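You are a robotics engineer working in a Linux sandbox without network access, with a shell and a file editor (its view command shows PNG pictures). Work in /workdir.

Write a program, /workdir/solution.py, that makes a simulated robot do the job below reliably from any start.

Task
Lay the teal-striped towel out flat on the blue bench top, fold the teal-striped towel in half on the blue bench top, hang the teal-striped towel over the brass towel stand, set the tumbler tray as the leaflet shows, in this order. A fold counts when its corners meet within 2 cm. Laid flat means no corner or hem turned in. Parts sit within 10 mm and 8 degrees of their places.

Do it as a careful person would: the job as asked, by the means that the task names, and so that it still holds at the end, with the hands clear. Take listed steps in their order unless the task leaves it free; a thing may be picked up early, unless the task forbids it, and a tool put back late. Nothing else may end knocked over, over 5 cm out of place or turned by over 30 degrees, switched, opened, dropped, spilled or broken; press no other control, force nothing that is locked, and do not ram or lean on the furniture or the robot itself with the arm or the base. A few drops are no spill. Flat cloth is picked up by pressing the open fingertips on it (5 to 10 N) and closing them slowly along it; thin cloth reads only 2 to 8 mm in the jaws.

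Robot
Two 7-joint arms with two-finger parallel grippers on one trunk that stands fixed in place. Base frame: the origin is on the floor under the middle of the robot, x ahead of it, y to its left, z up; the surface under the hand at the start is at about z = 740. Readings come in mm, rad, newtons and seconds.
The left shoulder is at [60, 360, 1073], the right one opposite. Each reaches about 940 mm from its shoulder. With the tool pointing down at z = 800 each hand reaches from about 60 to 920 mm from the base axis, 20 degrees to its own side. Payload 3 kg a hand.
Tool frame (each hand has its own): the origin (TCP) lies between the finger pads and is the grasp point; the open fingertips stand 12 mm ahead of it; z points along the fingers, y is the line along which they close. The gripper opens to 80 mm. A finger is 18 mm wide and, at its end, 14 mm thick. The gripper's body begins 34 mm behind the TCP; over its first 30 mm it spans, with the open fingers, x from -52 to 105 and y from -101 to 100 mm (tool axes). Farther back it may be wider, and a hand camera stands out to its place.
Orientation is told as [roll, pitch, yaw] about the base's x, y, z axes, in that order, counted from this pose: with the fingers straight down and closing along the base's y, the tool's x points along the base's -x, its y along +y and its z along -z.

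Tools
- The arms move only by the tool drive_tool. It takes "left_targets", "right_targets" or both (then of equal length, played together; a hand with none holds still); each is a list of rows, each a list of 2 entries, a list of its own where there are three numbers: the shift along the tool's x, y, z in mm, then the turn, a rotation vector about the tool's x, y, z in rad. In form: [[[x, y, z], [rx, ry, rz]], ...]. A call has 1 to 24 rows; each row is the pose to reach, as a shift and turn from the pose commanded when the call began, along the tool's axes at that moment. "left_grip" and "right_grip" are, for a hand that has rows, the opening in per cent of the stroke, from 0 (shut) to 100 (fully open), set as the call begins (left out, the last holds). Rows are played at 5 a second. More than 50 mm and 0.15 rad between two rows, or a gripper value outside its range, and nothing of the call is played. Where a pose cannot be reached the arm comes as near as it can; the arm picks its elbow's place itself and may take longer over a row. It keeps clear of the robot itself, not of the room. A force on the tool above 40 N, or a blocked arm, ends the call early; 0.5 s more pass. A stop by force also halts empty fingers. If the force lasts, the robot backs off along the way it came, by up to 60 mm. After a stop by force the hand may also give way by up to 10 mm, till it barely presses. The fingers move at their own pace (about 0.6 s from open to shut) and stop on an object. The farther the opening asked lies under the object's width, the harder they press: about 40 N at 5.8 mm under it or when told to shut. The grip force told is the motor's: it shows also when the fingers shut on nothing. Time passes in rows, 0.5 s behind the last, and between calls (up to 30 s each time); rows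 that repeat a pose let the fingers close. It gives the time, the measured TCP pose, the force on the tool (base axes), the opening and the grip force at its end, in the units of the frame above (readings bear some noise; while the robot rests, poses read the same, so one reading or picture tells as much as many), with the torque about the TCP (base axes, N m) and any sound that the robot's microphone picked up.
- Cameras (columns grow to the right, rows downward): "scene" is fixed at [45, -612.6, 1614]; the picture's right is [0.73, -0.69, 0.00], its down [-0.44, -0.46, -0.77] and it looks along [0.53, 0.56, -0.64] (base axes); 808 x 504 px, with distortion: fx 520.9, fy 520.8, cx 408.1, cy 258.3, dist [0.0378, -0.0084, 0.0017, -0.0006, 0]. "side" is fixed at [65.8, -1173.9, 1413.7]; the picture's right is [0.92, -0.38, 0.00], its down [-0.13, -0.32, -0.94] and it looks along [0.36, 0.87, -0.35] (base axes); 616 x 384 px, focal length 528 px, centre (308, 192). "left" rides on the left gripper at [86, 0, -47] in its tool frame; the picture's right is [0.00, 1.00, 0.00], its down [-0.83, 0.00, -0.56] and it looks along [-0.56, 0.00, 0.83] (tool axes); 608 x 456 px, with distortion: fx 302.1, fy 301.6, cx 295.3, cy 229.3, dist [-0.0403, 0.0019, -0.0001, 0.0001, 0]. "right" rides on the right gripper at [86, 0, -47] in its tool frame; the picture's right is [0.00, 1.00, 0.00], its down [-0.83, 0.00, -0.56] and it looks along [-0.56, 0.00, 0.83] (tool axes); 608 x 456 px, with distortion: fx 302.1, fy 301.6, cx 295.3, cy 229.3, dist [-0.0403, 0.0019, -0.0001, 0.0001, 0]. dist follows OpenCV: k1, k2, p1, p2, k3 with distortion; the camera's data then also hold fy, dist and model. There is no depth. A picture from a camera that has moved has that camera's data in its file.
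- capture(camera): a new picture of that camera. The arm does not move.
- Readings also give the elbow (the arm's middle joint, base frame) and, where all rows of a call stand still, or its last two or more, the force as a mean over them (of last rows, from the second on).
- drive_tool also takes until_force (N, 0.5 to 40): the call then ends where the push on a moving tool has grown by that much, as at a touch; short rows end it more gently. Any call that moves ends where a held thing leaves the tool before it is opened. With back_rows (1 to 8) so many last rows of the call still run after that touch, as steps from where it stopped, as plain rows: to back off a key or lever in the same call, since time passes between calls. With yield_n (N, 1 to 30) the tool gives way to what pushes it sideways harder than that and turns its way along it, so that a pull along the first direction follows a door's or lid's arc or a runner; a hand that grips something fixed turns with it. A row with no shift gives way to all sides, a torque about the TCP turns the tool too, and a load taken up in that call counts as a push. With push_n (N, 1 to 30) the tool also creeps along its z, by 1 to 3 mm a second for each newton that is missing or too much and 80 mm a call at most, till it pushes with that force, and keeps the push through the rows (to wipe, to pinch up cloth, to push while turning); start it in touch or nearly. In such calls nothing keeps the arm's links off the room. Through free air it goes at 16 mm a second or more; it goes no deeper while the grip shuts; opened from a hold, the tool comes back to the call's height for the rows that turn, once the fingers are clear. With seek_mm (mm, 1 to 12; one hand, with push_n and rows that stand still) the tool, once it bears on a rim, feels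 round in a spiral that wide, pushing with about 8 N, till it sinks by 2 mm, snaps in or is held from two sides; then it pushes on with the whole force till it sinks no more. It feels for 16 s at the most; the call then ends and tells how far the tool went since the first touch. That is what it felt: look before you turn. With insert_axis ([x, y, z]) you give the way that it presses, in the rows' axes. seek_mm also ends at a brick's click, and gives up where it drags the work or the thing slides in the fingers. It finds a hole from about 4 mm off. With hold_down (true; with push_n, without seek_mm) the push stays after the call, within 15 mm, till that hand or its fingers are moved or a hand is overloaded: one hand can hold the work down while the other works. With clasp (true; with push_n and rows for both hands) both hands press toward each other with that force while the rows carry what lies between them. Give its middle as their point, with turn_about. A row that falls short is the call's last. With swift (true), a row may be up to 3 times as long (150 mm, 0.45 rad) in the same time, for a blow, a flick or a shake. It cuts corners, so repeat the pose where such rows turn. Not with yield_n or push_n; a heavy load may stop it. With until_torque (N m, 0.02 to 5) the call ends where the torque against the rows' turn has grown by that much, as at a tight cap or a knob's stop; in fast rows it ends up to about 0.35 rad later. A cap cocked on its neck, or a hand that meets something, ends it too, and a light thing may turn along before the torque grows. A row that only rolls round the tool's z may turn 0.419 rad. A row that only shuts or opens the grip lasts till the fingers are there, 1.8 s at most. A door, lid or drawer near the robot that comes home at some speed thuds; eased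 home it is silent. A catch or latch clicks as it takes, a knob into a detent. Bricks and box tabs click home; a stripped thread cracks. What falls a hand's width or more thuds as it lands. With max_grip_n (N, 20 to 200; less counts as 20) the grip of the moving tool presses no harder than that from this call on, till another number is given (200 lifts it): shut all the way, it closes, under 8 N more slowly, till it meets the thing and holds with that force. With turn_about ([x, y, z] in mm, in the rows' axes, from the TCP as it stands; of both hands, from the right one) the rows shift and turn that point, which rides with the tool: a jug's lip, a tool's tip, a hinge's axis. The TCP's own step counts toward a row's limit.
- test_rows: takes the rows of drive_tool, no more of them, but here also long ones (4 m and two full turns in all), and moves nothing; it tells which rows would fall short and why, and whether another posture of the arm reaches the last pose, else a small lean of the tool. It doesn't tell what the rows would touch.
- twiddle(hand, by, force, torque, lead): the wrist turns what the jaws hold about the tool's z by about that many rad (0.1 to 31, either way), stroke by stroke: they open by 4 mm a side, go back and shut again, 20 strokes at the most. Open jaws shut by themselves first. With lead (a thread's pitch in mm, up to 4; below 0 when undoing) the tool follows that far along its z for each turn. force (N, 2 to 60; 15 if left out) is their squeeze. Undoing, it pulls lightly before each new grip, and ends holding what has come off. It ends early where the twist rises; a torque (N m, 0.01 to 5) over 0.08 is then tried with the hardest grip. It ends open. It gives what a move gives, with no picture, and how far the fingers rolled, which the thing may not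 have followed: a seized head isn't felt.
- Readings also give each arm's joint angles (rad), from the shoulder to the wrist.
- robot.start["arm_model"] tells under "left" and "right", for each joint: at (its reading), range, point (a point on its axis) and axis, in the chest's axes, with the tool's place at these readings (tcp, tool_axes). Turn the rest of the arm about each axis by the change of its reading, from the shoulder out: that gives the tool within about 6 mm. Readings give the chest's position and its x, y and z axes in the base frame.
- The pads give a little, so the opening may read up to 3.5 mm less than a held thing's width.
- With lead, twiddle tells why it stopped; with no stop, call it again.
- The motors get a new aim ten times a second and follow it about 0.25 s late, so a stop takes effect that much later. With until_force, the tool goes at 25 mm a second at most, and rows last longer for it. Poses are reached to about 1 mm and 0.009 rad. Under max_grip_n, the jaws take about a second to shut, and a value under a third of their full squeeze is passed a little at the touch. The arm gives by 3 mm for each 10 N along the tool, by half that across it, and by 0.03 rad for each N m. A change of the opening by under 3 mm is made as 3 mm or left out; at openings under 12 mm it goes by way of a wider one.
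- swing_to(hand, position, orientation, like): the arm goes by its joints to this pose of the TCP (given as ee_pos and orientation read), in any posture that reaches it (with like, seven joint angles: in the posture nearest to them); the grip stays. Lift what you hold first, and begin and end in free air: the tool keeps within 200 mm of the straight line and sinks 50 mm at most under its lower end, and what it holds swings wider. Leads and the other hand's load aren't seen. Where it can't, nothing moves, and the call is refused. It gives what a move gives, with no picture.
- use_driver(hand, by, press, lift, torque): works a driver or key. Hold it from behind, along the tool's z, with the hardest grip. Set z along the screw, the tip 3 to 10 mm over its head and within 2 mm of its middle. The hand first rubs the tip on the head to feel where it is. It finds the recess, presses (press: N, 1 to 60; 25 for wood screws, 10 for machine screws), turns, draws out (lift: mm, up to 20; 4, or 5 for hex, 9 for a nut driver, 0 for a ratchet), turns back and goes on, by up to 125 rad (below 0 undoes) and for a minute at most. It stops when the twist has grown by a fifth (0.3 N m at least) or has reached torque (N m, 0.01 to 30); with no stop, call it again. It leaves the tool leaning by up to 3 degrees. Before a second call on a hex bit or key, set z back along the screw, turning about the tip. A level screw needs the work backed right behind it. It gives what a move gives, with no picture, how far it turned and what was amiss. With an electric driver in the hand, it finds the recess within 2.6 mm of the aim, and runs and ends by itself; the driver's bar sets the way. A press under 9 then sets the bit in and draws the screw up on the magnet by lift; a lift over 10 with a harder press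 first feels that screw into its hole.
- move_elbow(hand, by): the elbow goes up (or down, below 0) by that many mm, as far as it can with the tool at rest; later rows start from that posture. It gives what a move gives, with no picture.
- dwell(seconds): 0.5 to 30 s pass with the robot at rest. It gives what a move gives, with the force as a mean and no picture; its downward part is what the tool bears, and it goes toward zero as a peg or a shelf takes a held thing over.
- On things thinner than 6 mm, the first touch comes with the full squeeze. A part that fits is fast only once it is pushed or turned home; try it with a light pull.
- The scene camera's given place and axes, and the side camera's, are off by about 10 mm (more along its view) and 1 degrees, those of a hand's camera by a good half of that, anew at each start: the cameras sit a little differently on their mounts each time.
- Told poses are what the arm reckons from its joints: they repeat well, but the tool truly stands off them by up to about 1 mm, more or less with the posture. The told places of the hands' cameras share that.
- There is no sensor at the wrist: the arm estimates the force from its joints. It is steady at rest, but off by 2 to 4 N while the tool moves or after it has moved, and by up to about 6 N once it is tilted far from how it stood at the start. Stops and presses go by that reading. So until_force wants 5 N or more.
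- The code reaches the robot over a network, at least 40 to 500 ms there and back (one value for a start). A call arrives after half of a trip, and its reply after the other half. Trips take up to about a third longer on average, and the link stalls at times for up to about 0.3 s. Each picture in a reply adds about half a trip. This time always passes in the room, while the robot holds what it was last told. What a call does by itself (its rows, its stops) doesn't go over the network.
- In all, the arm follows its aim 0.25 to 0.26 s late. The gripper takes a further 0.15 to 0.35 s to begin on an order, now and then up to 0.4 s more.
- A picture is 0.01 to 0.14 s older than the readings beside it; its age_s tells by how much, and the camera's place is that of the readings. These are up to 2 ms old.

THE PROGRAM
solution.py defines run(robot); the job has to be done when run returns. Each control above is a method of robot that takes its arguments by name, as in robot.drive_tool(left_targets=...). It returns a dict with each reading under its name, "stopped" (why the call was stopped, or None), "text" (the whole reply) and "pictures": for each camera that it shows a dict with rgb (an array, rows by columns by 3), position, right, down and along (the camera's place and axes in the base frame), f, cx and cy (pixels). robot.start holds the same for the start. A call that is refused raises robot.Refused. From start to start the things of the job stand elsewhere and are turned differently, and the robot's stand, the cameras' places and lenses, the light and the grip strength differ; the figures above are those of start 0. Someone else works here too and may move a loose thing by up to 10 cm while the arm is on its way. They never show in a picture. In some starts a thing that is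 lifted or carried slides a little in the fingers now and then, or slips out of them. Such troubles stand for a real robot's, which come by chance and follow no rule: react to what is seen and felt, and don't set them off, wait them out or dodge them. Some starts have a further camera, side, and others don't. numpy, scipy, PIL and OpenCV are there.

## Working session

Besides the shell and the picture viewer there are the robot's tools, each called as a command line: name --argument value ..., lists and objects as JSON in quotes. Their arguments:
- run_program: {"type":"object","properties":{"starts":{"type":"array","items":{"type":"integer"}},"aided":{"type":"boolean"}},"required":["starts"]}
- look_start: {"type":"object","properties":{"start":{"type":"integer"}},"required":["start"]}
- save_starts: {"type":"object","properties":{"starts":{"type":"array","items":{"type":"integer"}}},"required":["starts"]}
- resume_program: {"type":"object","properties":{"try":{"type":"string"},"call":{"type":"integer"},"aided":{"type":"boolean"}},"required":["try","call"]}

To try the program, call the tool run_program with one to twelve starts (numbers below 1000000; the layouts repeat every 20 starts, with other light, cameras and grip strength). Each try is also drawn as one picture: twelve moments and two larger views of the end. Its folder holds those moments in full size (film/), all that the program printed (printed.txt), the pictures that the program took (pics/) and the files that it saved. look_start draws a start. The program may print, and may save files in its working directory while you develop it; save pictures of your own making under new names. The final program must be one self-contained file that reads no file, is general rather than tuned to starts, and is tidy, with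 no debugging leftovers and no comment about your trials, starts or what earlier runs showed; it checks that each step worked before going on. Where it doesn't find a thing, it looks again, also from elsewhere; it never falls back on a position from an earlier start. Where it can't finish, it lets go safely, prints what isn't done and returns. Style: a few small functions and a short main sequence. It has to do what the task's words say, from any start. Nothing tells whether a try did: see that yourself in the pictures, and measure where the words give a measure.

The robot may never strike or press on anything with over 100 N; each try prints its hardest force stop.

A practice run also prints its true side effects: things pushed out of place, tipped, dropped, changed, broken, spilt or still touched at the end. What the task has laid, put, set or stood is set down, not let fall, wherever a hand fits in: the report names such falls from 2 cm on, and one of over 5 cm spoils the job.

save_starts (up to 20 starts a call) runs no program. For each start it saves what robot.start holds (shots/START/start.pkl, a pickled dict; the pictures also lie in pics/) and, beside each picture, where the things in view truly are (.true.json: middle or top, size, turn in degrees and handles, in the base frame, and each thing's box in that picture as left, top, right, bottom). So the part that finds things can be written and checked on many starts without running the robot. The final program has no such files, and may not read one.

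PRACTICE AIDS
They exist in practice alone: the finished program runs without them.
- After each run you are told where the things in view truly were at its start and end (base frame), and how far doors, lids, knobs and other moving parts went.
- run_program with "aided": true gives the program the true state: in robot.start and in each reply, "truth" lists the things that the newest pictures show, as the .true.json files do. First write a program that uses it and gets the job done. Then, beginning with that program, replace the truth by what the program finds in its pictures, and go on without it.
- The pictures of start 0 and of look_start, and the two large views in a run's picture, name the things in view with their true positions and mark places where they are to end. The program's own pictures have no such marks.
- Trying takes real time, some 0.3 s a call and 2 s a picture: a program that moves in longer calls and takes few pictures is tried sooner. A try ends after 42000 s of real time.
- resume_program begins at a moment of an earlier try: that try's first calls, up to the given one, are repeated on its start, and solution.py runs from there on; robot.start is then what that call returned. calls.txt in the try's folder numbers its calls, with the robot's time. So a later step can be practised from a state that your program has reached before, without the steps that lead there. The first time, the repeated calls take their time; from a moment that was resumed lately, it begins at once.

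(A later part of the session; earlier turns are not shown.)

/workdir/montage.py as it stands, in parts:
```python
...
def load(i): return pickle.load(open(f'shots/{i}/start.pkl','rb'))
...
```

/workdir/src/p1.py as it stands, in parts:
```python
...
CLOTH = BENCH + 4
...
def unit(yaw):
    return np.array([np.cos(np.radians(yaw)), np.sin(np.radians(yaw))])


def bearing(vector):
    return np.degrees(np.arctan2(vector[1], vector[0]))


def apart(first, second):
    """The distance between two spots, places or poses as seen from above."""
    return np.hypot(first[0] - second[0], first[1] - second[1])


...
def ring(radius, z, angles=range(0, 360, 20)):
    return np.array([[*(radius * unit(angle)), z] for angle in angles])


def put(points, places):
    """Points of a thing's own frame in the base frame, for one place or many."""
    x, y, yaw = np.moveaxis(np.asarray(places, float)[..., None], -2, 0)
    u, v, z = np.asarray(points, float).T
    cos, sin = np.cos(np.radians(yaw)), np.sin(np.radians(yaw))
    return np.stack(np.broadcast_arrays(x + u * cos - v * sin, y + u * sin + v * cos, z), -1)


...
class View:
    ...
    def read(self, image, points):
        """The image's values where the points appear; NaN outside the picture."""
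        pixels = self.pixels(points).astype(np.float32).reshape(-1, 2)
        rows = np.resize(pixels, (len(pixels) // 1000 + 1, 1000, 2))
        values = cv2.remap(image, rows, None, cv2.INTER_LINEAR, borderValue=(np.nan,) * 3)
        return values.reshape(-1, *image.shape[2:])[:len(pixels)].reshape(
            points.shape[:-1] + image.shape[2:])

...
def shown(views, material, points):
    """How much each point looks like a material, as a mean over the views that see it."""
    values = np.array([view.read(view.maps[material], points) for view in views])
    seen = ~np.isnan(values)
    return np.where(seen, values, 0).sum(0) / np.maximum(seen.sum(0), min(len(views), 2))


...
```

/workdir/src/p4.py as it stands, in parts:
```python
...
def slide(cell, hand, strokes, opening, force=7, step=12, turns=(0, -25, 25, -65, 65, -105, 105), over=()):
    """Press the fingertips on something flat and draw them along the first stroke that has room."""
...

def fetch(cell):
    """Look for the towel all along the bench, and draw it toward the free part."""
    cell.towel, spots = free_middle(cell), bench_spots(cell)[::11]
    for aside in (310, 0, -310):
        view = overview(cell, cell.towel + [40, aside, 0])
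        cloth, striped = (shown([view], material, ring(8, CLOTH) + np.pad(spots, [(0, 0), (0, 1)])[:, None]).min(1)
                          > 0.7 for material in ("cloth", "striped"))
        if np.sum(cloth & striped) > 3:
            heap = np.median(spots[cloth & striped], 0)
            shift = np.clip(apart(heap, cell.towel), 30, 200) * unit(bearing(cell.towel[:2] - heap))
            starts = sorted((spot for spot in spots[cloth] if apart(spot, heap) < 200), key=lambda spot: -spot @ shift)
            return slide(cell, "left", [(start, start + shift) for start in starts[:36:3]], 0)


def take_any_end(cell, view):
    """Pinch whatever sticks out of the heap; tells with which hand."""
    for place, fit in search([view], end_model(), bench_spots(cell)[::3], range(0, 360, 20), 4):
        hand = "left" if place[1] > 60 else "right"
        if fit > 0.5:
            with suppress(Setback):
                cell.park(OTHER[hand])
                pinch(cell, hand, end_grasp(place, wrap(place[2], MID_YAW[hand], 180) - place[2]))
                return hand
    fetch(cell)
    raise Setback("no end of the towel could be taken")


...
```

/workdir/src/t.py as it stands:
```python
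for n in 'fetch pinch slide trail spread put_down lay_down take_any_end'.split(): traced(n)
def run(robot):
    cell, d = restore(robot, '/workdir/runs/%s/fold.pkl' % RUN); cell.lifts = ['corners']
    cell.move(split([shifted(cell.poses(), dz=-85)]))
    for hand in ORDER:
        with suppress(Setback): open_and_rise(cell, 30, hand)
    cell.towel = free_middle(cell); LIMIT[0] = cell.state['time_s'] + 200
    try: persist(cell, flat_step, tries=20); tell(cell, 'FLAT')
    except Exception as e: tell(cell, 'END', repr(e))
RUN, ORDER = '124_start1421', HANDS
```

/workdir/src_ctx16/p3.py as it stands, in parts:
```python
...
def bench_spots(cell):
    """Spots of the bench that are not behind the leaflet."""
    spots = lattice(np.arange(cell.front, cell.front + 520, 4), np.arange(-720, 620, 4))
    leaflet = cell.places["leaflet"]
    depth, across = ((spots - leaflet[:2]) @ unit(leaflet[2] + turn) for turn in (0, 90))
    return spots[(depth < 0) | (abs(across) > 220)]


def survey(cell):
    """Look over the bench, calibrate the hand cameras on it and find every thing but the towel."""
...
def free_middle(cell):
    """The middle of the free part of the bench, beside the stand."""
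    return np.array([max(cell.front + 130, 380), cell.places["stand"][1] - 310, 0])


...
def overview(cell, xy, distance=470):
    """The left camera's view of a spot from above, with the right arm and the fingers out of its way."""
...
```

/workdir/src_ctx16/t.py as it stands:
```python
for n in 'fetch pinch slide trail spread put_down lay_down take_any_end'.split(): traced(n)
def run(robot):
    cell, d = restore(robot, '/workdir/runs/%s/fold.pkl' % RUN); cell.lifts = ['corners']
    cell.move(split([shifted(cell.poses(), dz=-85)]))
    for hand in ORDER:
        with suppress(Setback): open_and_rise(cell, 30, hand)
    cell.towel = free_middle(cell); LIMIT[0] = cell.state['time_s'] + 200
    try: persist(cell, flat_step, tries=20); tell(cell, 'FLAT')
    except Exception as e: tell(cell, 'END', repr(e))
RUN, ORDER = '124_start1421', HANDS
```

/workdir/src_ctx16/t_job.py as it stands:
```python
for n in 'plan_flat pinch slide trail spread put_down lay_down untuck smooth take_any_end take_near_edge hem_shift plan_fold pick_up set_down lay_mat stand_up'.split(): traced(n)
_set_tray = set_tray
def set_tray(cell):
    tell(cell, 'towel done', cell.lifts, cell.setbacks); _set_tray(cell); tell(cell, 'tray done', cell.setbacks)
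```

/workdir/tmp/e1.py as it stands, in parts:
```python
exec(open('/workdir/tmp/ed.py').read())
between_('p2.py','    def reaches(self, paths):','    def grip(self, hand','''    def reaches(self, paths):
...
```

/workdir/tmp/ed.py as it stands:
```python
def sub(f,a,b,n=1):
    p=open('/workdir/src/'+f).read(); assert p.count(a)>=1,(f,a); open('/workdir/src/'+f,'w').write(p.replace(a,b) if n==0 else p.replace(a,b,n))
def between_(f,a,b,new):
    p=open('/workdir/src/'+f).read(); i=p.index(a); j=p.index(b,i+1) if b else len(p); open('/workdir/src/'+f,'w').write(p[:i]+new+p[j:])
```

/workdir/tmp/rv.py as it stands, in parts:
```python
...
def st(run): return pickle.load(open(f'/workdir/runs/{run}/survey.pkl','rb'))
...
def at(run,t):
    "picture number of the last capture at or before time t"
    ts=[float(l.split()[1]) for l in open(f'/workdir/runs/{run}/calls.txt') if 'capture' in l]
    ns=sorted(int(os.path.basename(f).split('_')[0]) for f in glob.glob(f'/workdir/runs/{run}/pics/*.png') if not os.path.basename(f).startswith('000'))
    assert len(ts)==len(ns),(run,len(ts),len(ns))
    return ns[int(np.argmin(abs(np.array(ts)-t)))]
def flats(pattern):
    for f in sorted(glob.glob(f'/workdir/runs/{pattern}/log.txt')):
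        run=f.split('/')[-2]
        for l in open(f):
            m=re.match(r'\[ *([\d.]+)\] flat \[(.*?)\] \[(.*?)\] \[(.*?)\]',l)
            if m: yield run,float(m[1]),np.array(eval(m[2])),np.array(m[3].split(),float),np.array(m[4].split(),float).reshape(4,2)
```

View /workdir/runs/127_start1421/film.png

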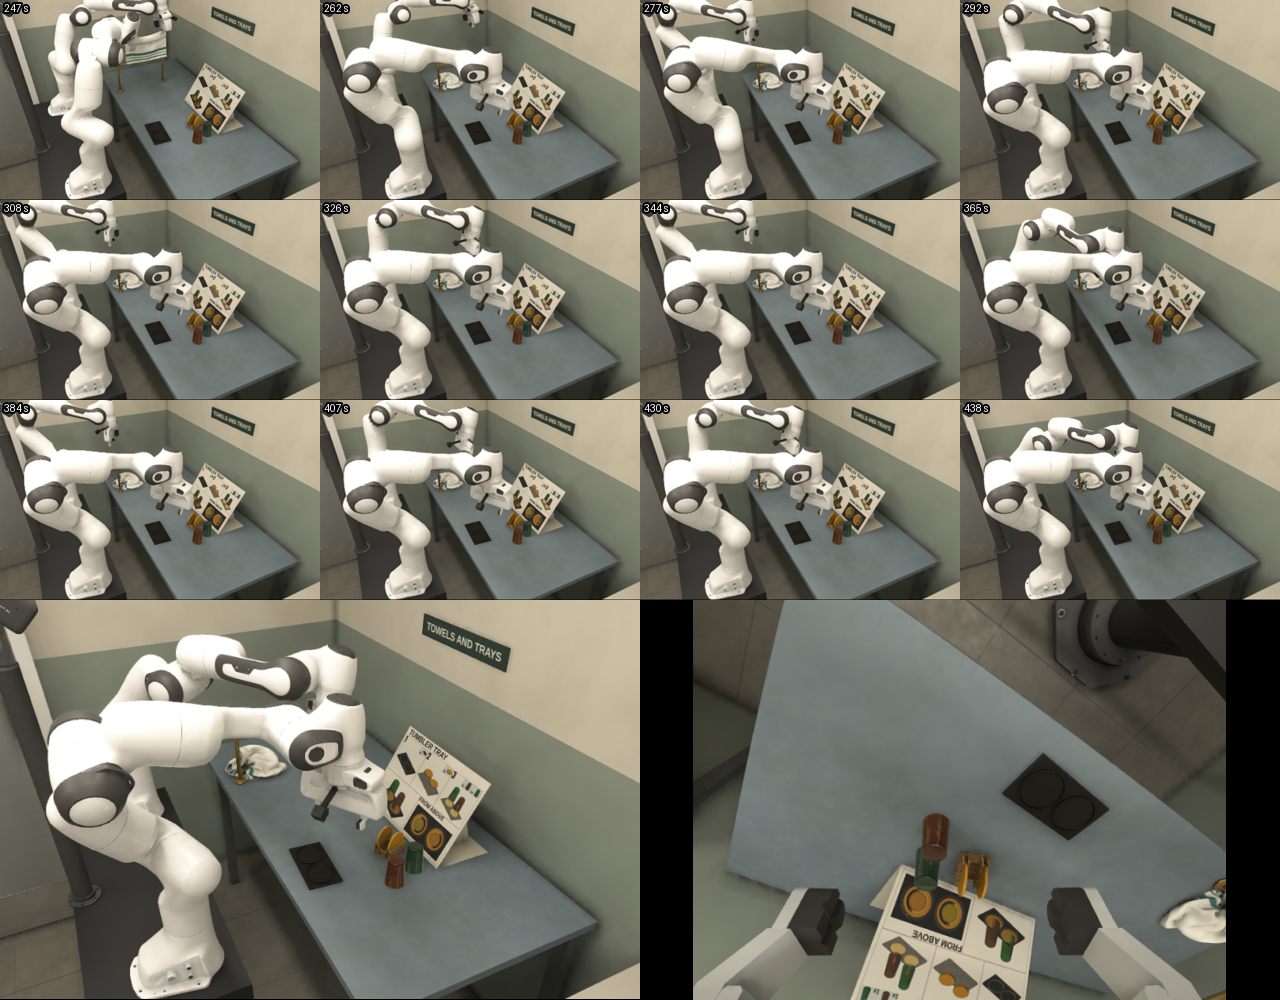

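```bash
cd /workdir && cat tmp/rv.py | tail -20; python3 - <<'E'
exec(open('/workdir/tmp/ed.py').read())
between_('p4.py','def fetch(cell):','def take_any_end','''def fetch(cell):
    """Look for the towel all along the bench, and draw it toward the free part."""
    cell.towel, spots = free_middle(cell), bench_spots(cell)[::11]
    rings = put(ring(10, CLOTH), np.c_[spots, np.zeros(len(spots))])
    for aside in (310, 80, -150):
        view = overview(cell, cell.towel + [40, aside, 0])
        cloth, striped = (shown([view], material, rings).mean(1) > 0.85 for material in ("cloth", "striped"))
        if np.any(cloth & striped):
            heap = np.median(spots[cloth & striped], 0)
            shift = np.clip(apart(heap, cell.towel), 30, 200) * unit(bearing(cell.towel[:2] - heap))
            starts = sorted((spot for spot in spots[cloth] if apart(spot, heap) < 200), key=lambda spot: -spot @ shift)
            return slide(cell, "left", [(start, start + shift) for start in starts[:36:3]], 0)


''')
E
./make.sh src/dev.py src/t.py; cat tmp/hp.py
```

```text
    im=np.ascontiguousarray(im[...,::-1]) if name is None else cv2.cvtColor(im,cv2.COLOR_GRAY2BGR)
    def to(xy): return (int(round((ys[0]-xy[1])/res)),int(round((xs[0]-xy[0])/res)))
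    return im,to
def tile(ims,cols,out='/workdir/tmp/s.png'):
    ims=list(ims)
    while len(ims)%cols: ims.append(ims[0]*0)
    cv2.imwrite(out,np.vstack([np.hstack(ims[i:i+cols]) for i in range(0,len(ims),cols)]))
import re,os
def at(run,t):
    "picture number of the last capture at or before time t"
    ts=[float(l.split()[1]) for l in open(f'/workdir/runs/{run}/calls.txt') if 'capture' in l]
    ns=sorted(int(os.path.basename(f).split('_')[0]) for f in glob.glob(f'/workdir/runs/{run}/pics/*.png') if not os.path.basename(f).startswith('000'))
    assert len(ts)==len(ns),(run,len(ts),len(ns))
    return ns[int(np.argmin(abs(np.array(ts)-t)))]
def flats(pattern):
    for f in sorted(glob.glob(f'/workdir/runs/{pattern}/log.txt')):
        run=f.split('/')[-2]
        for l in open(f):
            m=re.match(r'\[ *([\d.]+)\] flat \[(.*?)\] \[(.*?)\] \[(.*?)\]',l)
            if m: yield run,float(m[1]),np.array(eval(m[2])),np.array(m[3].split(),float),np.array(m[4].split(),float).reshape(4,2)
1911 solution.py
exec(open('/workdir/tmp/rv.py').read())
import types
ims=[]
for run,n in [('124_start1413',884),('124_start1413',at('124_start1413',1279.2)),('124_start1413',at('124_start1413',514)),('115_start1421',229),('115_start1421',196),('115_start1419',18)]:
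    d=st(run); c=types.SimpleNamespace(**d)
    while not glob.glob(f'/workdir/runs/{run}/pics/{n:03d}_left.png'): n-=1
    v=view(run,n,0); im=np.ascontiguousarray(v.rgb[...,::-1])
    ms=search([v],heap_model(),bench_spots(c),count=12); print([round(float(m.score),2) for m in ms])
    for p,f in ms:
        cv2.circle(im,tuple(v.pixels(np.r_[p[:2],CLOTH]).astype(int).tolist()),4,(0,0,255) if f>.8 else (255,0,0),2)
    ims.append(cv2.resize(im,None,fx=.75,fy=.75))
tile(ims,3)
```

```bash
cd /workdir && cat > tmp/hp.py <<'E'
exec(open('/workdir/tmp/rv.py').read())
import types
ims=[]
for run,n in [('124_start1413',884),('124_start1413',at('124_start1413',1279.2)),('124_start1413',at('124_start1413',514)),('115_start1421',229),('115_start1421',196),('115_start1419',18)]:
    d=st(run); c=types.SimpleNamespace(**d)
    while not glob.glob(f'/workdir/runs/{run}/pics/{n:03d}_left.png'): n-=1
    v=view(run,n,0); spots=bench_spots(c)[::11]
    rings = put(ring(10, CLOTH), np.c_[spots, np.zeros(len(spots))])
    cloth, striped = (shown([v], material, rings).mean(1) > 0.85 for material in ("cloth", "striped"))
    print(run,n,cloth.sum(),(cloth&striped).sum(),np.median(spots[cloth&striped],0) if (cloth&striped).any() else None, c.places['green'].round(), sum(apart(s,c.places['green'])<120 for s in spots[cloth&striped]))
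E
python3 tmp/hp.py
```

```text
124_start1413 884 89 2 [512. 420.] [ 649. -302.    0.] 0
124_start1413 903 74 1 [518. 412.] [ 649. -302.    0.] 0
124_start1413 412 136 64 [488. 136.] [ 649. -302.    0.] 0
115_start1421 229 157 0 None [ 741. -304.    0.] 0
115_start1421 196 349 71 [446.  96.] [ 741. -304.    0.] 0
115_start1419 18 155 29 [368.  60.] [ 452. -445.    0.] 0
```

resume_program --try "124_start1421" --call 165

```text
start 1421: the program ran to its end; ended at 460 s after 150 calls; force stops 0; side effects: service towel is still touched; picture: runs/128_start1421/film.png
truly, at the start (base frame, mm): 
truly, at the end (base frame, mm): 
[291.7] SETBACK there is no room to slide it flat_step>lay_anew>take_diagonal>take_any_end>fetch>slide>go>choose
[337.1] SETBACK no end of the towel could be taken flat_step>lay_anew>take_diagonal>take_any_end
[455.0] END RuntimeError('dev time limit')
```

```bash
cd /workdir && grep -v "locate\|File\|^    [a-z~]\|^$" runs/128_start1421/log.txt | cut -c1-220 | head -40
```

```text
[268.6] flat [0, 0, 0, 0] [0. 0. 0. 0.] [0. 0. 0. 0. 0. 0. 0. 0.]
[291.7] SETBACK there is no room to slide it flat_step>lay_anew>take_diagonal>take_any_end>fetch>slide>go>choose
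[291.7] Traceback (most recent call last):
       ~~~~^^^^^^^^^^^^^
                 usable, what, enough)
<run_path>.OutOfReach: there is no room to slide it
[296.7] lay_down  L [ 420.  451. 1120.    0.    0.  -32.] 0.0 R [ 420. -450. 1120.   -0.    0.   32.] 79.8 cpu 0.0
[300.7] flat [0, 0, 0, 0] [0. 0. 0. 0.] [0. 0. 0. 0. 0. 0. 0. 0.]
[330.7] touch 4.0 [ 0. 42.]
[337.1] slide left  L [563. 127. 832.  -0.  42. -65.] 0.0 R [ 420. -450. 1120.    0.   -0.   32.] 79.8 cpu 0.1
[337.1] fetch  L [563. 127. 832.  -0.  42. -65.] 0.0 R [ 420. -450. 1120.    0.   -0.   32.] 79.8 cpu 0.3
[337.1] SETBACK no end of the towel could be taken flat_step>lay_anew>take_diagonal>take_any_end
[337.1] Traceback (most recent call last):
       ~~~~^^^^^^^^^^^^^
<run_path>.Setback: no end of the towel could be taken
[340.4] lay_down  L [563. 127. 832.  -0.  42. -65.] 0.0 R [ 420. -450. 1120.    0.   -0.   32.] 79.8 cpu 0.0
[349.0] flat [0.43, 0.51, 0.39, 0.18] [407. 414. 414. 407.] [496. 307. 538. 223. 473. 294. 525. 209.]
[358.4] touch 4.0 [ 0. -0.]
[365.7] pinch left  L [478. 268. 756.   0.  -0.  -1.] 6.9 R [ 419. -450. 1120.   -0.    0.   33.] 79.8 cpu 0.1
[365.7] take_any_end left L [478. 268. 756.   0.  -0.  -1.] 6.9 R [ 419. -450. 1120.   -0.    0.   33.] 79.8 cpu 0.1
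[382.5] trail left  L [496. 260. 841.   0.  -0. -90.] 3.3 R [ 420. -450. 1120.    0.   -0.   32.] 79.8 cpu 0.1
[396.3] touch 5.1 [-0. -0.]
[403.6] pinch right  L [496. 260. 841.   0.  -0. -90.] 3.3 R [511.  26. 758.  -0.  -0.  88.] 8.4 cpu 0.2
[409.6] put_down  L [475. 260. 808.  -0.  -0. -90.] 43.8 R [511.  26. 758.  -0.  -0.  88.] 8.1 cpu 0.0
[427.5] trail right  L [ 418.  450. 1120.    0.   -0.  -32.] 79.8 R [496. -60. 840.   0.  -0.  90.] 3.6 cpu 0.1
[440.8] touch 3.6 [-0.  0.]
[443.7] pinch left  L [448. 166. 756.  -0.  -0. -77.] 3.6 R [496. -60. 840.   0.  -0.  90.] 3.6 cpu 0.3
[455.0] END RuntimeError('dev time limit')
```

View /workdir/runs/128_start1421/film.png

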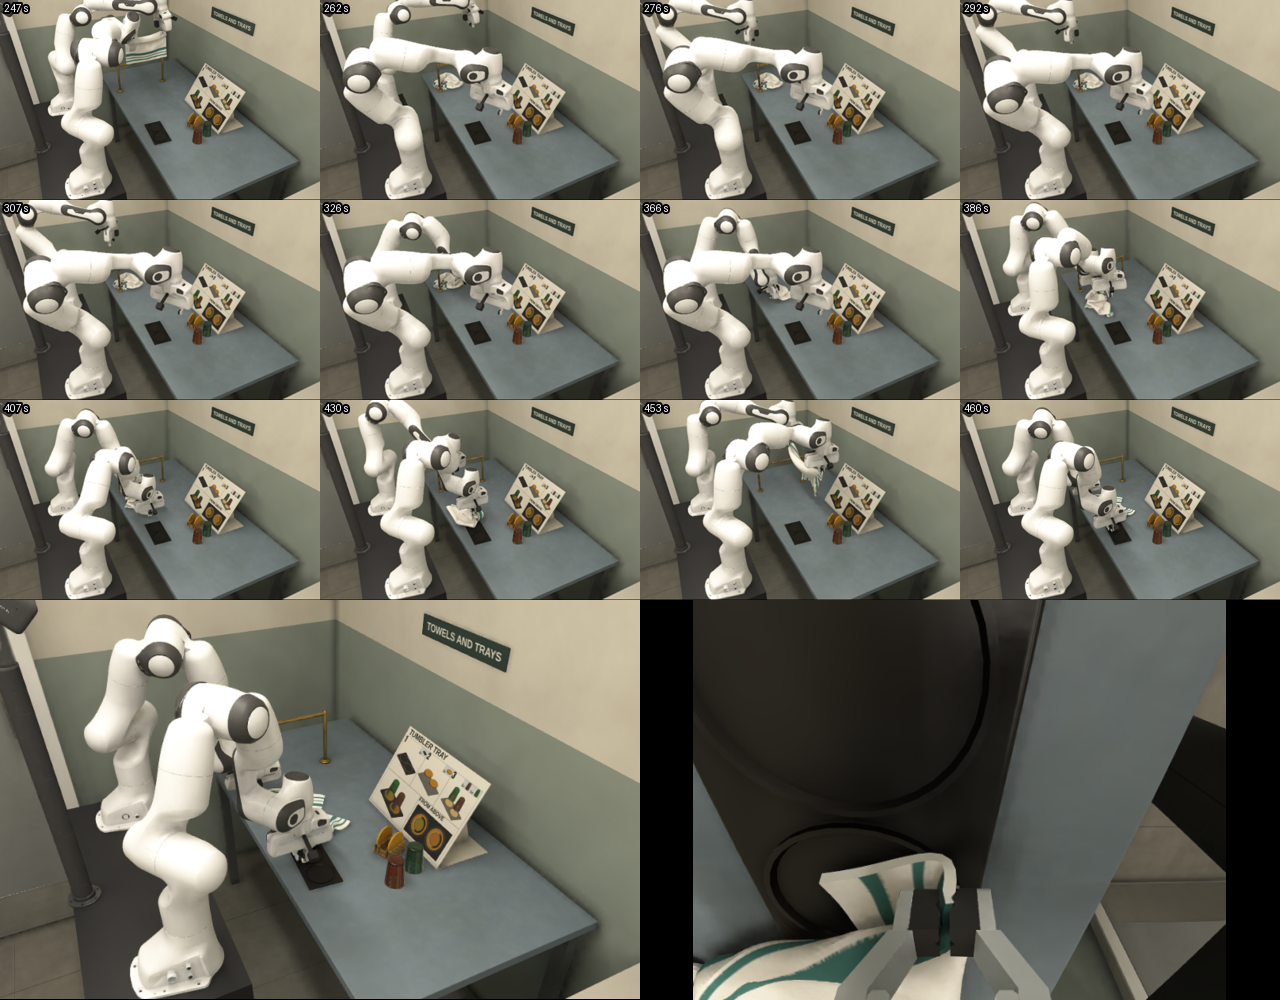

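```bash
cd /workdir && cat > tmp/hp.py <<'E'
exec(open('/workdir/tmp/rv.py').read())
import types
ims=[]
L=[('124_start1413',884),('124_start1413',at('124_start1413',1279.2)),('124_start1413',at('124_start1413',514))]
for run,t,*_ in flats('124_*'):
    if run not in [r for r,_ in L]: L.append((run,at(run,t)))
for run,n in L:
    d=st(run); c=types.SimpleNamespace(**d)
    while not glob.glob(f'/workdir/runs/{run}/pics/{n:03d}_left.png'): n-=1
    v=view(run,n,0); spots=bench_spots(c)[::11]
    rings = put(ring(10, CLOTH), np.c_[spots, np.zeros(len(spots))])
    C,S = (shown([v], material, rings).mean(1) for material in ("cloth", "striped"))
    out=[]
    for th in (.85,.75,.65):
        m=(C>th)&(S>th); out.append((int(m.sum()), int(sum(apart(s,c.places['green'])<150 for s in spots[m]))))
    print(run,n,out)
E
python3 tmp/hp.py
```

```text
124_start1413 884 [(2, 0), (2, 0), (9, 0)]
124_start1413 903 [(1, 0), (3, 0), (10, 0)]
124_start1413 412 [(64, 0), (100, 0), (115, 0)]
124_start1400 19 [(23, 0), (53, 0), (89, 0)]
124_start1402 19 [(30, 0), (59, 0), (84, 0)]
124_start1403 21 [(36, 0), (76, 0), (102, 0)]
124_start1404 19 [(32, 0), (69, 0), (97, 0)]
124_start1405 20 [(45, 0), (89, 0), (120, 0)]
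124_start1409 21 [(32, 0), (85, 0), (107, 0)]
124_start1411 19 [(35, 0), (67, 0), (90, 0)]
124_start1412 19 [(14, 0), (49, 0), (70, 0)]
124_start1417 19 [(38, 0), (71, 0), (89, 0)]
124_start1419 20 [(28, 0), (72, 0), (89, 0)]
124_start1421 19 [(14, 0), (55, 0), (81, 0)]
```

```bash
cd /workdir && python3 - <<'E'
exec(open('/workdir/tmp/ed.py').read())
sub('p4.py','rings).mean(1) > 0.85','rings).mean(1) > 0.7')
E
./make.sh src/dev.py src/t_job.py
```

```text
1905 solution.py
```

run_program --starts '[1441,1445,1449,1451,1443,1453,1446,1452,1456,1458,1447,1454]'

```text
start 1441: the program ran to its end; ended at 403 s after 298 calls; force stops 0; side effects: none; picture: runs/129_start1441/film.png
truly, at the start (base frame, mm): 
truly, at the end (base frame, mm): teal-striped towel middle [603.0, 411.0, 913.0], its own corners [[752.0, 434.0, 863.0], [461.0, 428.0, 867.0], [457.0, 425.0, 850.0], [748.0, 433.0, 855.0]], 13% lying open; blue bench top top [715.0, 20.0, 740.0], turned -90.0 degrees; tumbler tray middle [479.0, -163.0, 744.0], turned 85.0 degrees; round mat middle [476.0, -209.0, 749.0], turned 113.0 degrees; tooth glass middle [485.0, -112.0, 795.0], turned -85.0 degrees; round mat middle [485.0, -115.0, 749.0], turned 117.0 degrees; tooth glass middle [476.0, -205.0, 795.0], turned -68.0 degrees
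[274.7] towel done ['corners'] 0
[396.5] tray done 0
The job is done.

start 1445: the program ran to its end; ended at 478 s after 269 calls; force stops 0; side effects: none; picture: runs/129_start1445/film.png
truly, at the start (base frame, mm): 
truly, at the end (base frame, mm): teal-striped towel middle [459.0, 261.0, 913.0], its own corners [[604.0, 283.0, 863.0], [317.0, 278.0, 865.0], [313.0, 276.0, 850.0], [605.0, 275.0, 851.0]], 14% lying open; blue bench top top [565.0, -130.0, 740.0], turned -90.0 degrees; tumbler tray middle [319.0, -377.0, 744.0], turned -95.0 degrees; round mat middle [317.0, -425.0, 749.0], turned 131.0 degrees; tooth glass middle [326.0, -328.0, 795.0], turned -65.0 degrees; round mat middle [324.0, -331.0, 749.0], turned 101.0 degrees; tooth glass middle [318.0, -425.0, 795.0], turned -115.0 degrees; coaster rack middle [450.0, -353.0, 757.0], turned -59.0 degrees
[272.2] towel done ['corners'] 0
[471.4] tray done 0
The job is done.

start 1449: the program ran to its end; ended at 619 s after 396 calls; force stops 0; side effects: none; picture: runs/129_start1449/film.png
truly, at the start (base frame, mm): 
truly, at the end (base frame, mm): teal-striped towel middle [459.0, 460.0, 913.0], its own corners [[311.0, 485.0, 862.0], [602.0, 491.0, 864.0], [606.0, 462.0, 855.0], [319.0, 463.0, 851.0]], 13% lying open; blue bench top top [565.0, 70.0, 740.0], turned -90.0 degrees; tumbler tray middle [301.0, -295.0, 744.0], turned -96.0 degrees; round mat middle [296.0, -344.0, 749.0], turned 116.0 degrees; tooth glass middle [310.0, -247.0, 795.0], turned -71.0 degrees; round mat middle [306.0, -245.0, 749.0], turned -55.0 degrees; tooth glass middle [296.0, -341.0, 795.0], turned -74.0 degrees
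[144.6] SETBACK stopped in row 3 (right hand): the held thing left the tool; the commanded pose is now the measured one flat_step>lay_anew>spread>carry>move
[437.9] towel done ['corners', 'edge', 'edge'] 1
[607.8] tray done 1
The job is done.

start 1451: the program ran to its end; ended at 905 s after 453 calls; force stops 0; side effects: none; picture: runs/129_start1451/film.png
truly, at the start (base frame, mm): 
truly, at the end (base frame, mm): teal-striped towel middle [458.0, 461.0, 913.0], its own corners [[606.0, 484.0, 862.0], [316.0, 485.0, 865.0], [313.0, 479.0, 845.0], [598.0, 456.0, 855.0]], 14% lying open; blue bench top top [565.0, 70.0, 740.0], turned -90.0 degrees; tumbler tray middle [305.0, -231.0, 744.0], turned 88.0 degrees; round mat middle [303.0, -280.0, 749.0], turned 115.0 degrees; tooth glass middle [310.0, -184.0, 795.0], turned -86.0 degrees; round mat middle [308.0, -185.0, 749.0], turned 117.0 degrees; tooth glass middle [307.0, -279.0, 795.0], turned -179.0 degrees
[ 77.1] SETBACK stopped in row 20 (right hand): the held thing left the tool; the commanded pose is now the measured one flat_step>lay_anew>spread>carry>move
[155.4] LEANT flat_step>lay_anew>take_diagonal>take_lowest_corner>trail ['the left forearm leant on something, up to 10 N']
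[159.3] LEANT flat_step>lay_anew>take_diagonal>take_lowest_corner>trail ['the left forearm leant on something, up to 10 N']
[702.6] towel done ['corners', 'diagonal', 'edge', 'edge', 'edge'] 1
[895.2] tray done 1
The job is done.

start 1443: the program ran to its end; ended at 413 s after 249 calls; force stops 0; side effects: none; picture: runs/129_start1443/film.png
truly, at the start (base frame, mm): teal-striped towel middle [614.0, 87.0, 760.0], its own corners [[484.0, 23.0, 743.0], [598.0, 62.0, 743.0], [721.0, 75.0, 762.0], [536.0, 245.0, 744.0]], 33% lying open; blue bench top top [815.0, 20.0, 740.0], turned -90.0 degrees; tumbler tray middle [548.0, -314.0, 744.0], turned 85.0 degrees; round mat middle [838.0, -199.0, 784.0], turned -18.0 degrees; tooth glass middle [678.0, -288.0, 783.0], turned -87.0 degrees; round mat middle [824.0, -241.0, 784.0], turned -18.0 degrees; tooth glass middle [719.0, -385.0, 783.0], turned -122.0 degrees
truly, at the end (base frame, mm): teal-striped towel middle [698.0, 410.0, 913.0], its own corners [[838.0, 432.0, 858.0], [545.0, 428.0, 879.0], [549.0, 423.0, 859.0], [839.0, 425.0, 848.0]], 14% lying open; blue bench top top [815.0, 20.0, 740.0], turned -90.0 degrees; tumbler tray middle [548.0, -314.0, 744.0], turned 85.0 degrees; round mat middle [544.0, -361.0, 749.0], turned 117.0 degrees; tooth glass middle [554.0, -265.0, 795.0], turned -102.0 degrees; round mat middle [554.0, -268.0, 749.0], turned 117.0 degrees; tooth glass middle [544.0, -358.0, 795.0], turned -122.0 degrees
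[252.7] towel done ['corners'] 0
[405.4] tray done 0
The job is done.

start 1453: the program ran to its end; ended at 350 s after 268 calls; force stops 0; side effects: none; picture: runs/129_start1453/film.png
truly, at the start (base frame, mm): 
truly, at the end (base frame, mm): teal-striped towel middle [608.0, 411.0, 912.0], its own corners [[758.0, 432.0, 862.0], [471.0, 424.0, 852.0], [464.0, 420.0, 840.0], [757.0, 427.0, 851.0]], 13% lying open; blue bench top top [715.0, 20.0, 740.0], turned -90.0 degrees; tumbler tray middle [467.0, -296.0, 744.0], turned -125.0 degrees; round mat middle [442.0, -337.0, 749.0], turned 116.0 degrees; tooth glass middle [498.0, -255.0, 795.0], turned -91.0 degrees; round mat middle [495.0, -260.0, 749.0], turned 115.0 degrees; tooth glass middle [443.0, -332.0, 795.0], turned -72.0 degrees
[215.2] towel done ['corners'] 0
[338.2] tray done 0
The job is done.

start 1446: the program ran to its end; ended at 415 s after 285 calls; force stops 0; side effects: none; picture: runs/129_start1446/film.png
truly, at the start (base frame, mm): 
truly, at the end (base frame, mm): teal-striped towel middle [465.0, 260.0, 913.0], its own corners [[606.0, 283.0, 861.0], [316.0, 277.0, 876.0], [315.0, 272.0, 858.0], [608.0, 273.0, 849.0]], 13% lying open; blue bench top top [565.0, -130.0, 740.0], turned -90.0 degrees; tumbler tray middle [331.0, -588.0, 744.0], turned 69.0 degrees; round mat middle [314.0, -634.0, 749.0], turned 114.0 degrees; tooth glass middle [349.0, -541.0, 795.0], turned -102.0 degrees; round mat middle [350.0, -544.0, 749.0], turned 115.0 degrees; tooth glass middle [315.0, -629.0, 795.0], turned -69.0 degrees; coaster rack middle [400.0, -347.0, 757.0], turned -107.0 degrees
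[284.2] towel done ['corners', 'edge'] 0
[405.6] tray done 0
The job is done.

start 1452: the program ran to its end; ended at 419 s after 266 calls; force stops 0; side effects: none; picture: runs/129_start1452/film.png
truly, at the start (base frame, mm): 
truly, at the end (base frame, mm): teal-striped towel middle [564.0, 460.0, 913.0], its own corners [[705.0, 482.0, 859.0], [413.0, 478.0, 876.0], [418.0, 475.0, 852.0], [711.0, 475.0, 850.0]], 14% lying open; blue bench top top [665.0, 70.0, 740.0], turned -90.0 degrees; tumbler tray middle [406.0, -258.0, 744.0], turned -95.0 degrees; round mat middle [402.0, -306.0, 749.0], turned 114.0 degrees; tooth glass middle [412.0, -209.0, 795.0], turned -112.0 degrees; round mat middle [411.0, -211.0, 749.0], turned 115.0 degrees; tooth glass middle [404.0, -302.0, 795.0], turned -124.0 degrees
[258.0] towel done ['corners'] 0
[405.2] tray done 0
The job is done.

start 1456: the program ran to its end; ended at 502 s after 282 calls; force stops 0; side effects: none; picture: runs/129_start1456/film.png
truly, at the start (base frame, mm): 
truly, at the end (base frame, mm): teal-striped towel middle [506.0, 411.0, 913.0], its own corners [[653.0, 432.0, 863.0], [364.0, 427.0, 866.0], [363.0, 422.0, 848.0], [655.0, 426.0, 855.0]], 13% lying open; blue bench top top [615.0, 20.0, 740.0], turned -90.0 degrees; tumbler tray middle [382.0, -366.0, 744.0], turned -107.0 degrees; round mat middle [370.0, -413.0, 749.0], turned 117.0 degrees; tooth glass middle [397.0, -321.0, 795.0], turned -61.0 degrees; round mat middle [395.0, -323.0, 749.0], turned 116.0 degrees; tooth glass middle [370.0, -410.0, 795.0], turned -98.0 degrees
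[312.3] towel done ['corners'] 0
[495.3] tray done 0
The job is done.

start 1458: the program ran to its end; ended at 436 s after 273 calls; force stops 0; side effects: none; picture: runs/129_start1458/film.png
truly, at the start (base frame, mm): 
truly, at the end (base frame, mm): teal-striped towel middle [512.0, 410.0, 913.0], its own corners [[654.0, 437.0, 857.0], [362.0, 428.0, 869.0], [365.0, 425.0, 855.0], [654.0, 433.0, 850.0]], 14% lying open; blue bench top top [615.0, 20.0, 740.0], turned -90.0 degrees; tumbler tray middle [385.0, -281.0, 744.0], turned -102.0 degrees; round mat middle [376.0, -329.0, 749.0], turned 115.0 degrees; tooth glass middle [397.0, -233.0, 795.0], turned -53.0 degrees; round mat middle [394.0, -233.0, 749.0], turned -56.0 degrees; tooth glass middle [378.0, -325.0, 795.0], turned -80.0 degrees
[262.6] towel done ['corners'] 0
[430.1] tray done 0
The job is done.

start 1447: the program ran to its end; ended at 1068 s after 703 calls; force stops 0; side effects: none; picture: runs/129_start1447/film.png
truly, at the start (base frame, mm): 
truly, at the end (base frame, mm): teal-striped towel middle [515.0, 361.0, 913.0], its own corners [[656.0, 388.0, 853.0], [368.0, 383.0, 856.0], [372.0, 368.0, 844.0], [657.0, 364.0, 849.0]], 13% lying open; blue bench top top [615.0, -30.0, 740.0], turned -90.0 degrees; tumbler tray middle [391.0, -383.0, 744.0], turned 99.0 degrees; round mat middle [401.0, -429.0, 749.0], turned 116.0 degrees; tooth glass middle [383.0, -337.0, 795.0], turned -96.0 degrees; round mat middle [384.0, -335.0, 749.0], turned -56.0 degrees; tooth glass middle [398.0, -428.0, 795.0], turned -95.0 degrees; coaster rack middle [597.0, -273.0, 757.0], turned -69.0 degrees
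[ 64.7] SETBACK stopped in row 3 (right hand): the held thing left the tool; the commanded pose is now the measured one flat_step>lay_anew>spread>carry>move
[498.2] SETBACK stopped in row 3 (right hand): the held thing left the tool; the commanded pose is now the measured one flat_step>lay_anew>spread>carry>move
[580.8] SETBACK the fingers did not catch the towel flat_step>lay_anew>pinch_loose>pinch
[861.5] SETBACK the towel is not where it was seen fold_step>check_fold>upper_corners>hem_corners>relocate
[937.5] towel done ['corners', 'edge', 'edge', 'edge', 'edge', 'diagonal', 'edge', 'edge', 'diagonal', 'edge'] 4
[1060.6] tray done 4
The job is done.

start 1454: the program ran to its end; ended at 359 s after 272 calls; force stops 0; side effects: none; picture: runs/129_start1454/film.png
truly, at the start (base frame, mm): 
truly, at the end (base frame, mm): teal-striped towel middle [603.0, 411.0, 913.0], its own corners [[754.0, 433.0, 868.0], [463.0, 429.0, 866.0], [457.0, 425.0, 848.0], [751.0, 425.0, 855.0]], 13% lying open; blue bench top top [715.0, 20.0, 740.0], turned -90.0 degrees; tumbler tray middle [455.0, -320.0, 744.0], turned 103.0 degrees; round mat middle [464.0, -367.0, 749.0], turned 113.0 degrees; tooth glass middle [445.0, -271.0, 795.0], turned -80.0 degrees; round mat middle [445.0, -275.0, 749.0], turned 116.0 degrees; tooth glass middle [467.0, -364.0, 795.0], turned -83.0 degrees
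[196.9] towel done ['corners'] 0
[291.5] SETBACK stopped in row 3 (right hand): the held thing left the tool; the commanded pose is now the measured one glass_step>pick_up>move
[348.7] tray done 1
The job is done.
```

```bash
cd /workdir && python3 - <<'E'
import json, numpy as np, pickle
np.set_printoptions(precision=0,suppress=True,linewidth=200)
print(pickle.load(open('runs/129_start1451/survey.pkl','rb'))['places'])
for l in open('runs/129_start1451/joints.txt'):
    d=json.loads(l)
    if 125<d['t']<175: print(round(d['t'],1),d['n'][:5],d['where'][-45:],'L',np.array(d['left'][1]),np.degrees(d['left'][2]),np.array(d['left'][3]),np.round(d['left'][0],1).tolist(),'R',np.array(d['right'][1]),np.array(d['right'][3]),d['odd'])
E
cat tmp/arm.py; cat tmp/pt.py
```

```text
{'leaflet': array([ 651., -145.,    8.]), 'stand': array([457., 461.,  -1.]), 'tray': array([ 307., -230.,   88.]), 'rack': array([ 486., -129.,   23.]), 'green': array([ 518., -255.,    0.]), 'brown': array([ 501., -357.,    0.])}
126.9 drive p>lay_anew>take_diagonal>take_any_end>park>go L [ 421.  449. 1120.] [ -0.  -0. -33.] [ -39.  323. 1382.] [-0.3, -0.6, 0.1, 2.5, 0.0, 1.2, -0.8] R [ 419. -450. 1120.] [ -44. -342. 1382.] []
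132.3 drive >lay_anew>take_diagonal>take_any_end>pinch>go L [ 421.  449. 1120.] [  0.  -0. -33.] [ -39.  323. 1382.] [-0.3, -0.6, 0.1, 2.5, 0.0, 1.2, -0.8] R [430.  25. 857.] [ 204. -255. 1347.] []
135.3 drive >lay_anew>take_diagonal>take_any_end>pinch>go L [ 421.  449. 1120.] [  0.  -0. -33.] [ -39.  323. 1382.] [-0.3, -0.6, 0.1, 2.5, 0.0, 1.2, -0.8] R [419.  35. 856.] [ 197. -248. 1348.] []
137.6 drive agonal>take_any_end>pinch>close_on>touch_down L [ 421.  449. 1119.] [  0.  -0. -33.] [ -39.  323. 1382.] [-0.3, -0.6, 0.1, 2.5, 0.0, 1.2, -0.8] R [421.  37. 793.] [ 230. -223. 1316.] []
141.3 drive agonal>take_any_end>pinch>close_on>touch_down L [ 421.  449. 1120.] [  0.  -0. -33.] [ -39.  323. 1382.] [-0.3, -0.6, 0.1, 2.5, 0.0, 1.2, -0.8] R [422.  39. 758.] [ 246. -208. 1294.] []
142.6 drive >take_any_end>pinch>close_on>touch_down>press L [ 421.  449. 1120.] [  0.  -0. -33.] [ -39.  323. 1382.] [-0.3, -0.6, 0.1, 2.5, 0.0, 1.2, -0.8] R [423.  39. 757.] [ 247. -208. 1293.] []
145.6 drive ke_diagonal>take_any_end>pinch>close_on>press L [ 421.  449. 1120.] [  0.  -0. -33.] [ -39.  323. 1382.] [-0.3, -0.6, 0.1, 2.5, 0.0, 1.2, -0.8] R [424.  40. 758.] [ 247. -208. 1293.] []
147.4 drive ake_diagonal>take_lowest_corner>trail>park>go L [ 420.  450. 1120.] [  0.  -0. -33.] [ -39.  323. 1382.] [-0.3, -0.6, 0.1, 2.5, 0.0, 1.2, -0.8] R [424.  40. 757.] [ 248. -208. 1293.] []
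149.5 drive y_anew>take_diagonal>take_lowest_corner>trail L [ 420.  450. 1120.] [  0.  -0. -33.] [ -39.  323. 1382.] [-0.3, -0.6, 0.1, 2.5, 0.0, 1.2, -0.8] R [422.  39. 842.] [ 210. -243. 1339.] []
155.4 drive y_anew>take_diagonal>take_lowest_corner>trail L [ 420.  450. 1120.] [  0.  -0. -33.] [ -39.  323. 1382.] [-0.3, -0.6, 0.1, 2.5, 0.0, 1.2, -0.8] R [ 382.  280. 1307.] [ 142. -259. 1373.] ['the left forearm leant on something, up to 10 N']
159.3 drive y_anew>take_diagonal>take_lowest_corner>trail L [ 420.  450. 1120.] [  0.  -0. -33.] [ -39.  323. 1382.] [-0.3, -0.6, 0.1, 2.5, 0.0, 1.2, -0.8] R [ 380.   68. 1101.] [  54. -326. 1398.] ['the left forearm leant on something, up to 10 N']
163.3 drive y_anew>take_diagonal>take_lowest_corner>trail L [ 420.  450. 1120.] [  0.  -0. -33.] [ -40.  323. 1382.] [-0.3, -0.6, 0.1, 2.5, 0.0, 1.2, -0.8] R [379.  -9. 840.] [ 184. -269. 1361.] []
166.3 drive anew>take_diagonal>take_lowest_corner>peek>go L [368. 304. 954.] [ -0.  10. -75.] [ -28.  334. 1386.] [-0.0, -0.5, 0.3, 2.9, -0.0, 0.8, -1.1] R [379. -10. 841.] [ 184. -269. 1361.] []
169.9 drive gonal>take_lowest_corner>pinch_loose>pinch>go L [331. 144. 856.] [   0.   -0. -116.] [  90.  319. 1396.] [0.3, -0.1, 0.4, 2.9, 0.1, 0.3, -1.4] R [379.  -9. 841.] [ 184. -269. 1361.] []
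172.2 drive _corner>pinch_loose>pinch>close_on>touch_down L [326. 151. 794.] [  -0.    0. -102.] [ 173.  298. 1373.] [0.3, 0.2, 0.2, 2.9, -0.3, 0.1, -0.9] R [379. -10. 840.] [ 184. -269. 1361.] []
exec(open('/workdir/tmp/rv.py').read())
AM=pickle.load(open('/workdir/shots/1/start.pkl','rb'))['arm_model']
def fk(h,q):
    m=AM[h]; P=np.array(m['point']+[m['tcp']]); A=np.array(m['axis'])
    for i in range(7):
        R=Rotation.from_rotvec(A[i]/np.linalg.norm(A[i])*(q[i]-m['at'][i])).as_matrix()
        P[i+1:]=(P[i+1:]-P[i])@R.T+P[i]; A[i+1:]=A[i+1:]@R.T
    return P+[0,0,1073],A
def rows(pattern='109_*'):
    for f in sorted(glob.glob(f'/workdir/runs/{pattern}/joints.txt')):
        run=f.split('/')[-2]; last={}
        for l in open(f):
            d=json.loads(l)
            for h in HANDS:
                q,p,o,e=d[h]
                if h in last and np.abs(np.subtract(q,last[h])).max()<0.01: continue
                last[h]=q
                yield run,d['t'],d['where'],h,q,np.r_[p,np.degrees(o)]
def old(h,pose):
    axes=axes_of(pose); flange=pose[:3]-207*axes[:,2]
    inward=np.cross(axes[:,2],np.cross(SHOULDER[h]-flange,axes[:,2]))
    return flange+88*inward/np.linalg.norm(inward)
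def nrm(v): return v/np.linalg.norm(v)
def new(h,pose,n=3):
    z=axes_of(pose)[:,2]; flange=pose[:3]-207*z; aim=SHOULDER[h]
    for _ in range(n+1):
        wrist=flange+88*nrm(np.cross(z,np.cross(aim-flange,z)))
        d=SHOULDER[h]-wrist; L=np.linalg.norm(d); d=d/L
        a=np.arccos(np.clip((L*L+393**2-327**2)/(2*L*393),-1,1))+np.radians(12.1)
        up=nrm(np.cross(d,np.cross([0,0,1],d)))
        aim=wrist+384*(np.cos(a)*d+np.sin(a)*up)
    return wrist,aim
def wrists(h,pose,swivels=(-25,0,25)):
    z=axes_of(pose)[:,2]; flange=pose[:3]-207*z; out=[]
    for s in swivels:
        wrist=flange
        for _ in range(4):
            d=SHOULDER[h]-wrist; L=np.linalg.norm(d); d=d/L
            a=np.arccos(np.clip((L*L+393**2-327**2)/(2*L*393),-1,1))+np.radians(12.1)
            up=Rotation.from_rotvec(d*np.radians(s)).apply(nrm(np.cross(d,np.cross([0,0,1],d))))
            f=(np.cos(a)*d+np.sin(a)*up)
            inward=nrm(np.cross(z,np.cross(wrist+384*f-flange,z)))
            wrist=flange+88*inward
        out.append((wrist,f,-SIDE[h]*np.cross(z,inward)))
    return out
def true_wrist(h,q):
    P,A=fk(h,q); return P[4],A[4]*SIDE[h],-SIDE[h]*A[5]
def room(pts,w,f,b):
    balls=[(w,60),(w+75*b,60),(w+75*b+80*f,50),(w+40*b+160*f,60),(w+240*f,60)]
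    return np.array([np.linalg.norm(pts-c,axis=1).min()-r for c,r in balls])
# pt.py scale cols run:t,t,t  -> pictures nearest these times (t+ = next one)
exec(open('/workdir/tmp/rv.py').read())
sc,cols=float(sys.argv[1]),int(sys.argv[2]); ims=[]
for a in sys.argv[3:]:
    r,ts=a.split(':')
    for t in ts.split(','):
        fs=sorted((f for f in glob.glob(f'/workdir/runs/{r}/pics/*.png')),key=lambda f:int(os.path.basename(f).split('_')[0]))
        n=at(r,float(t.rstrip('+-'))); i=[int(os.path.basename(f).split('_')[0]) for f in fs].index(n)+t.count('+')-t.count('-')
        im=cv2.resize(cv2.imread(fs[i]),(608,456)); cv2.putText(im,r[-4:]+':'+t+' '+os.path.basename(fs[i])[:-4],(5,22),0,.7,(0,0,255),2); ims.append(cv2.resize(im,None,fx=sc,fy=sc,interpolation=cv2.INTER_AREA))
tile(ims,cols)
```

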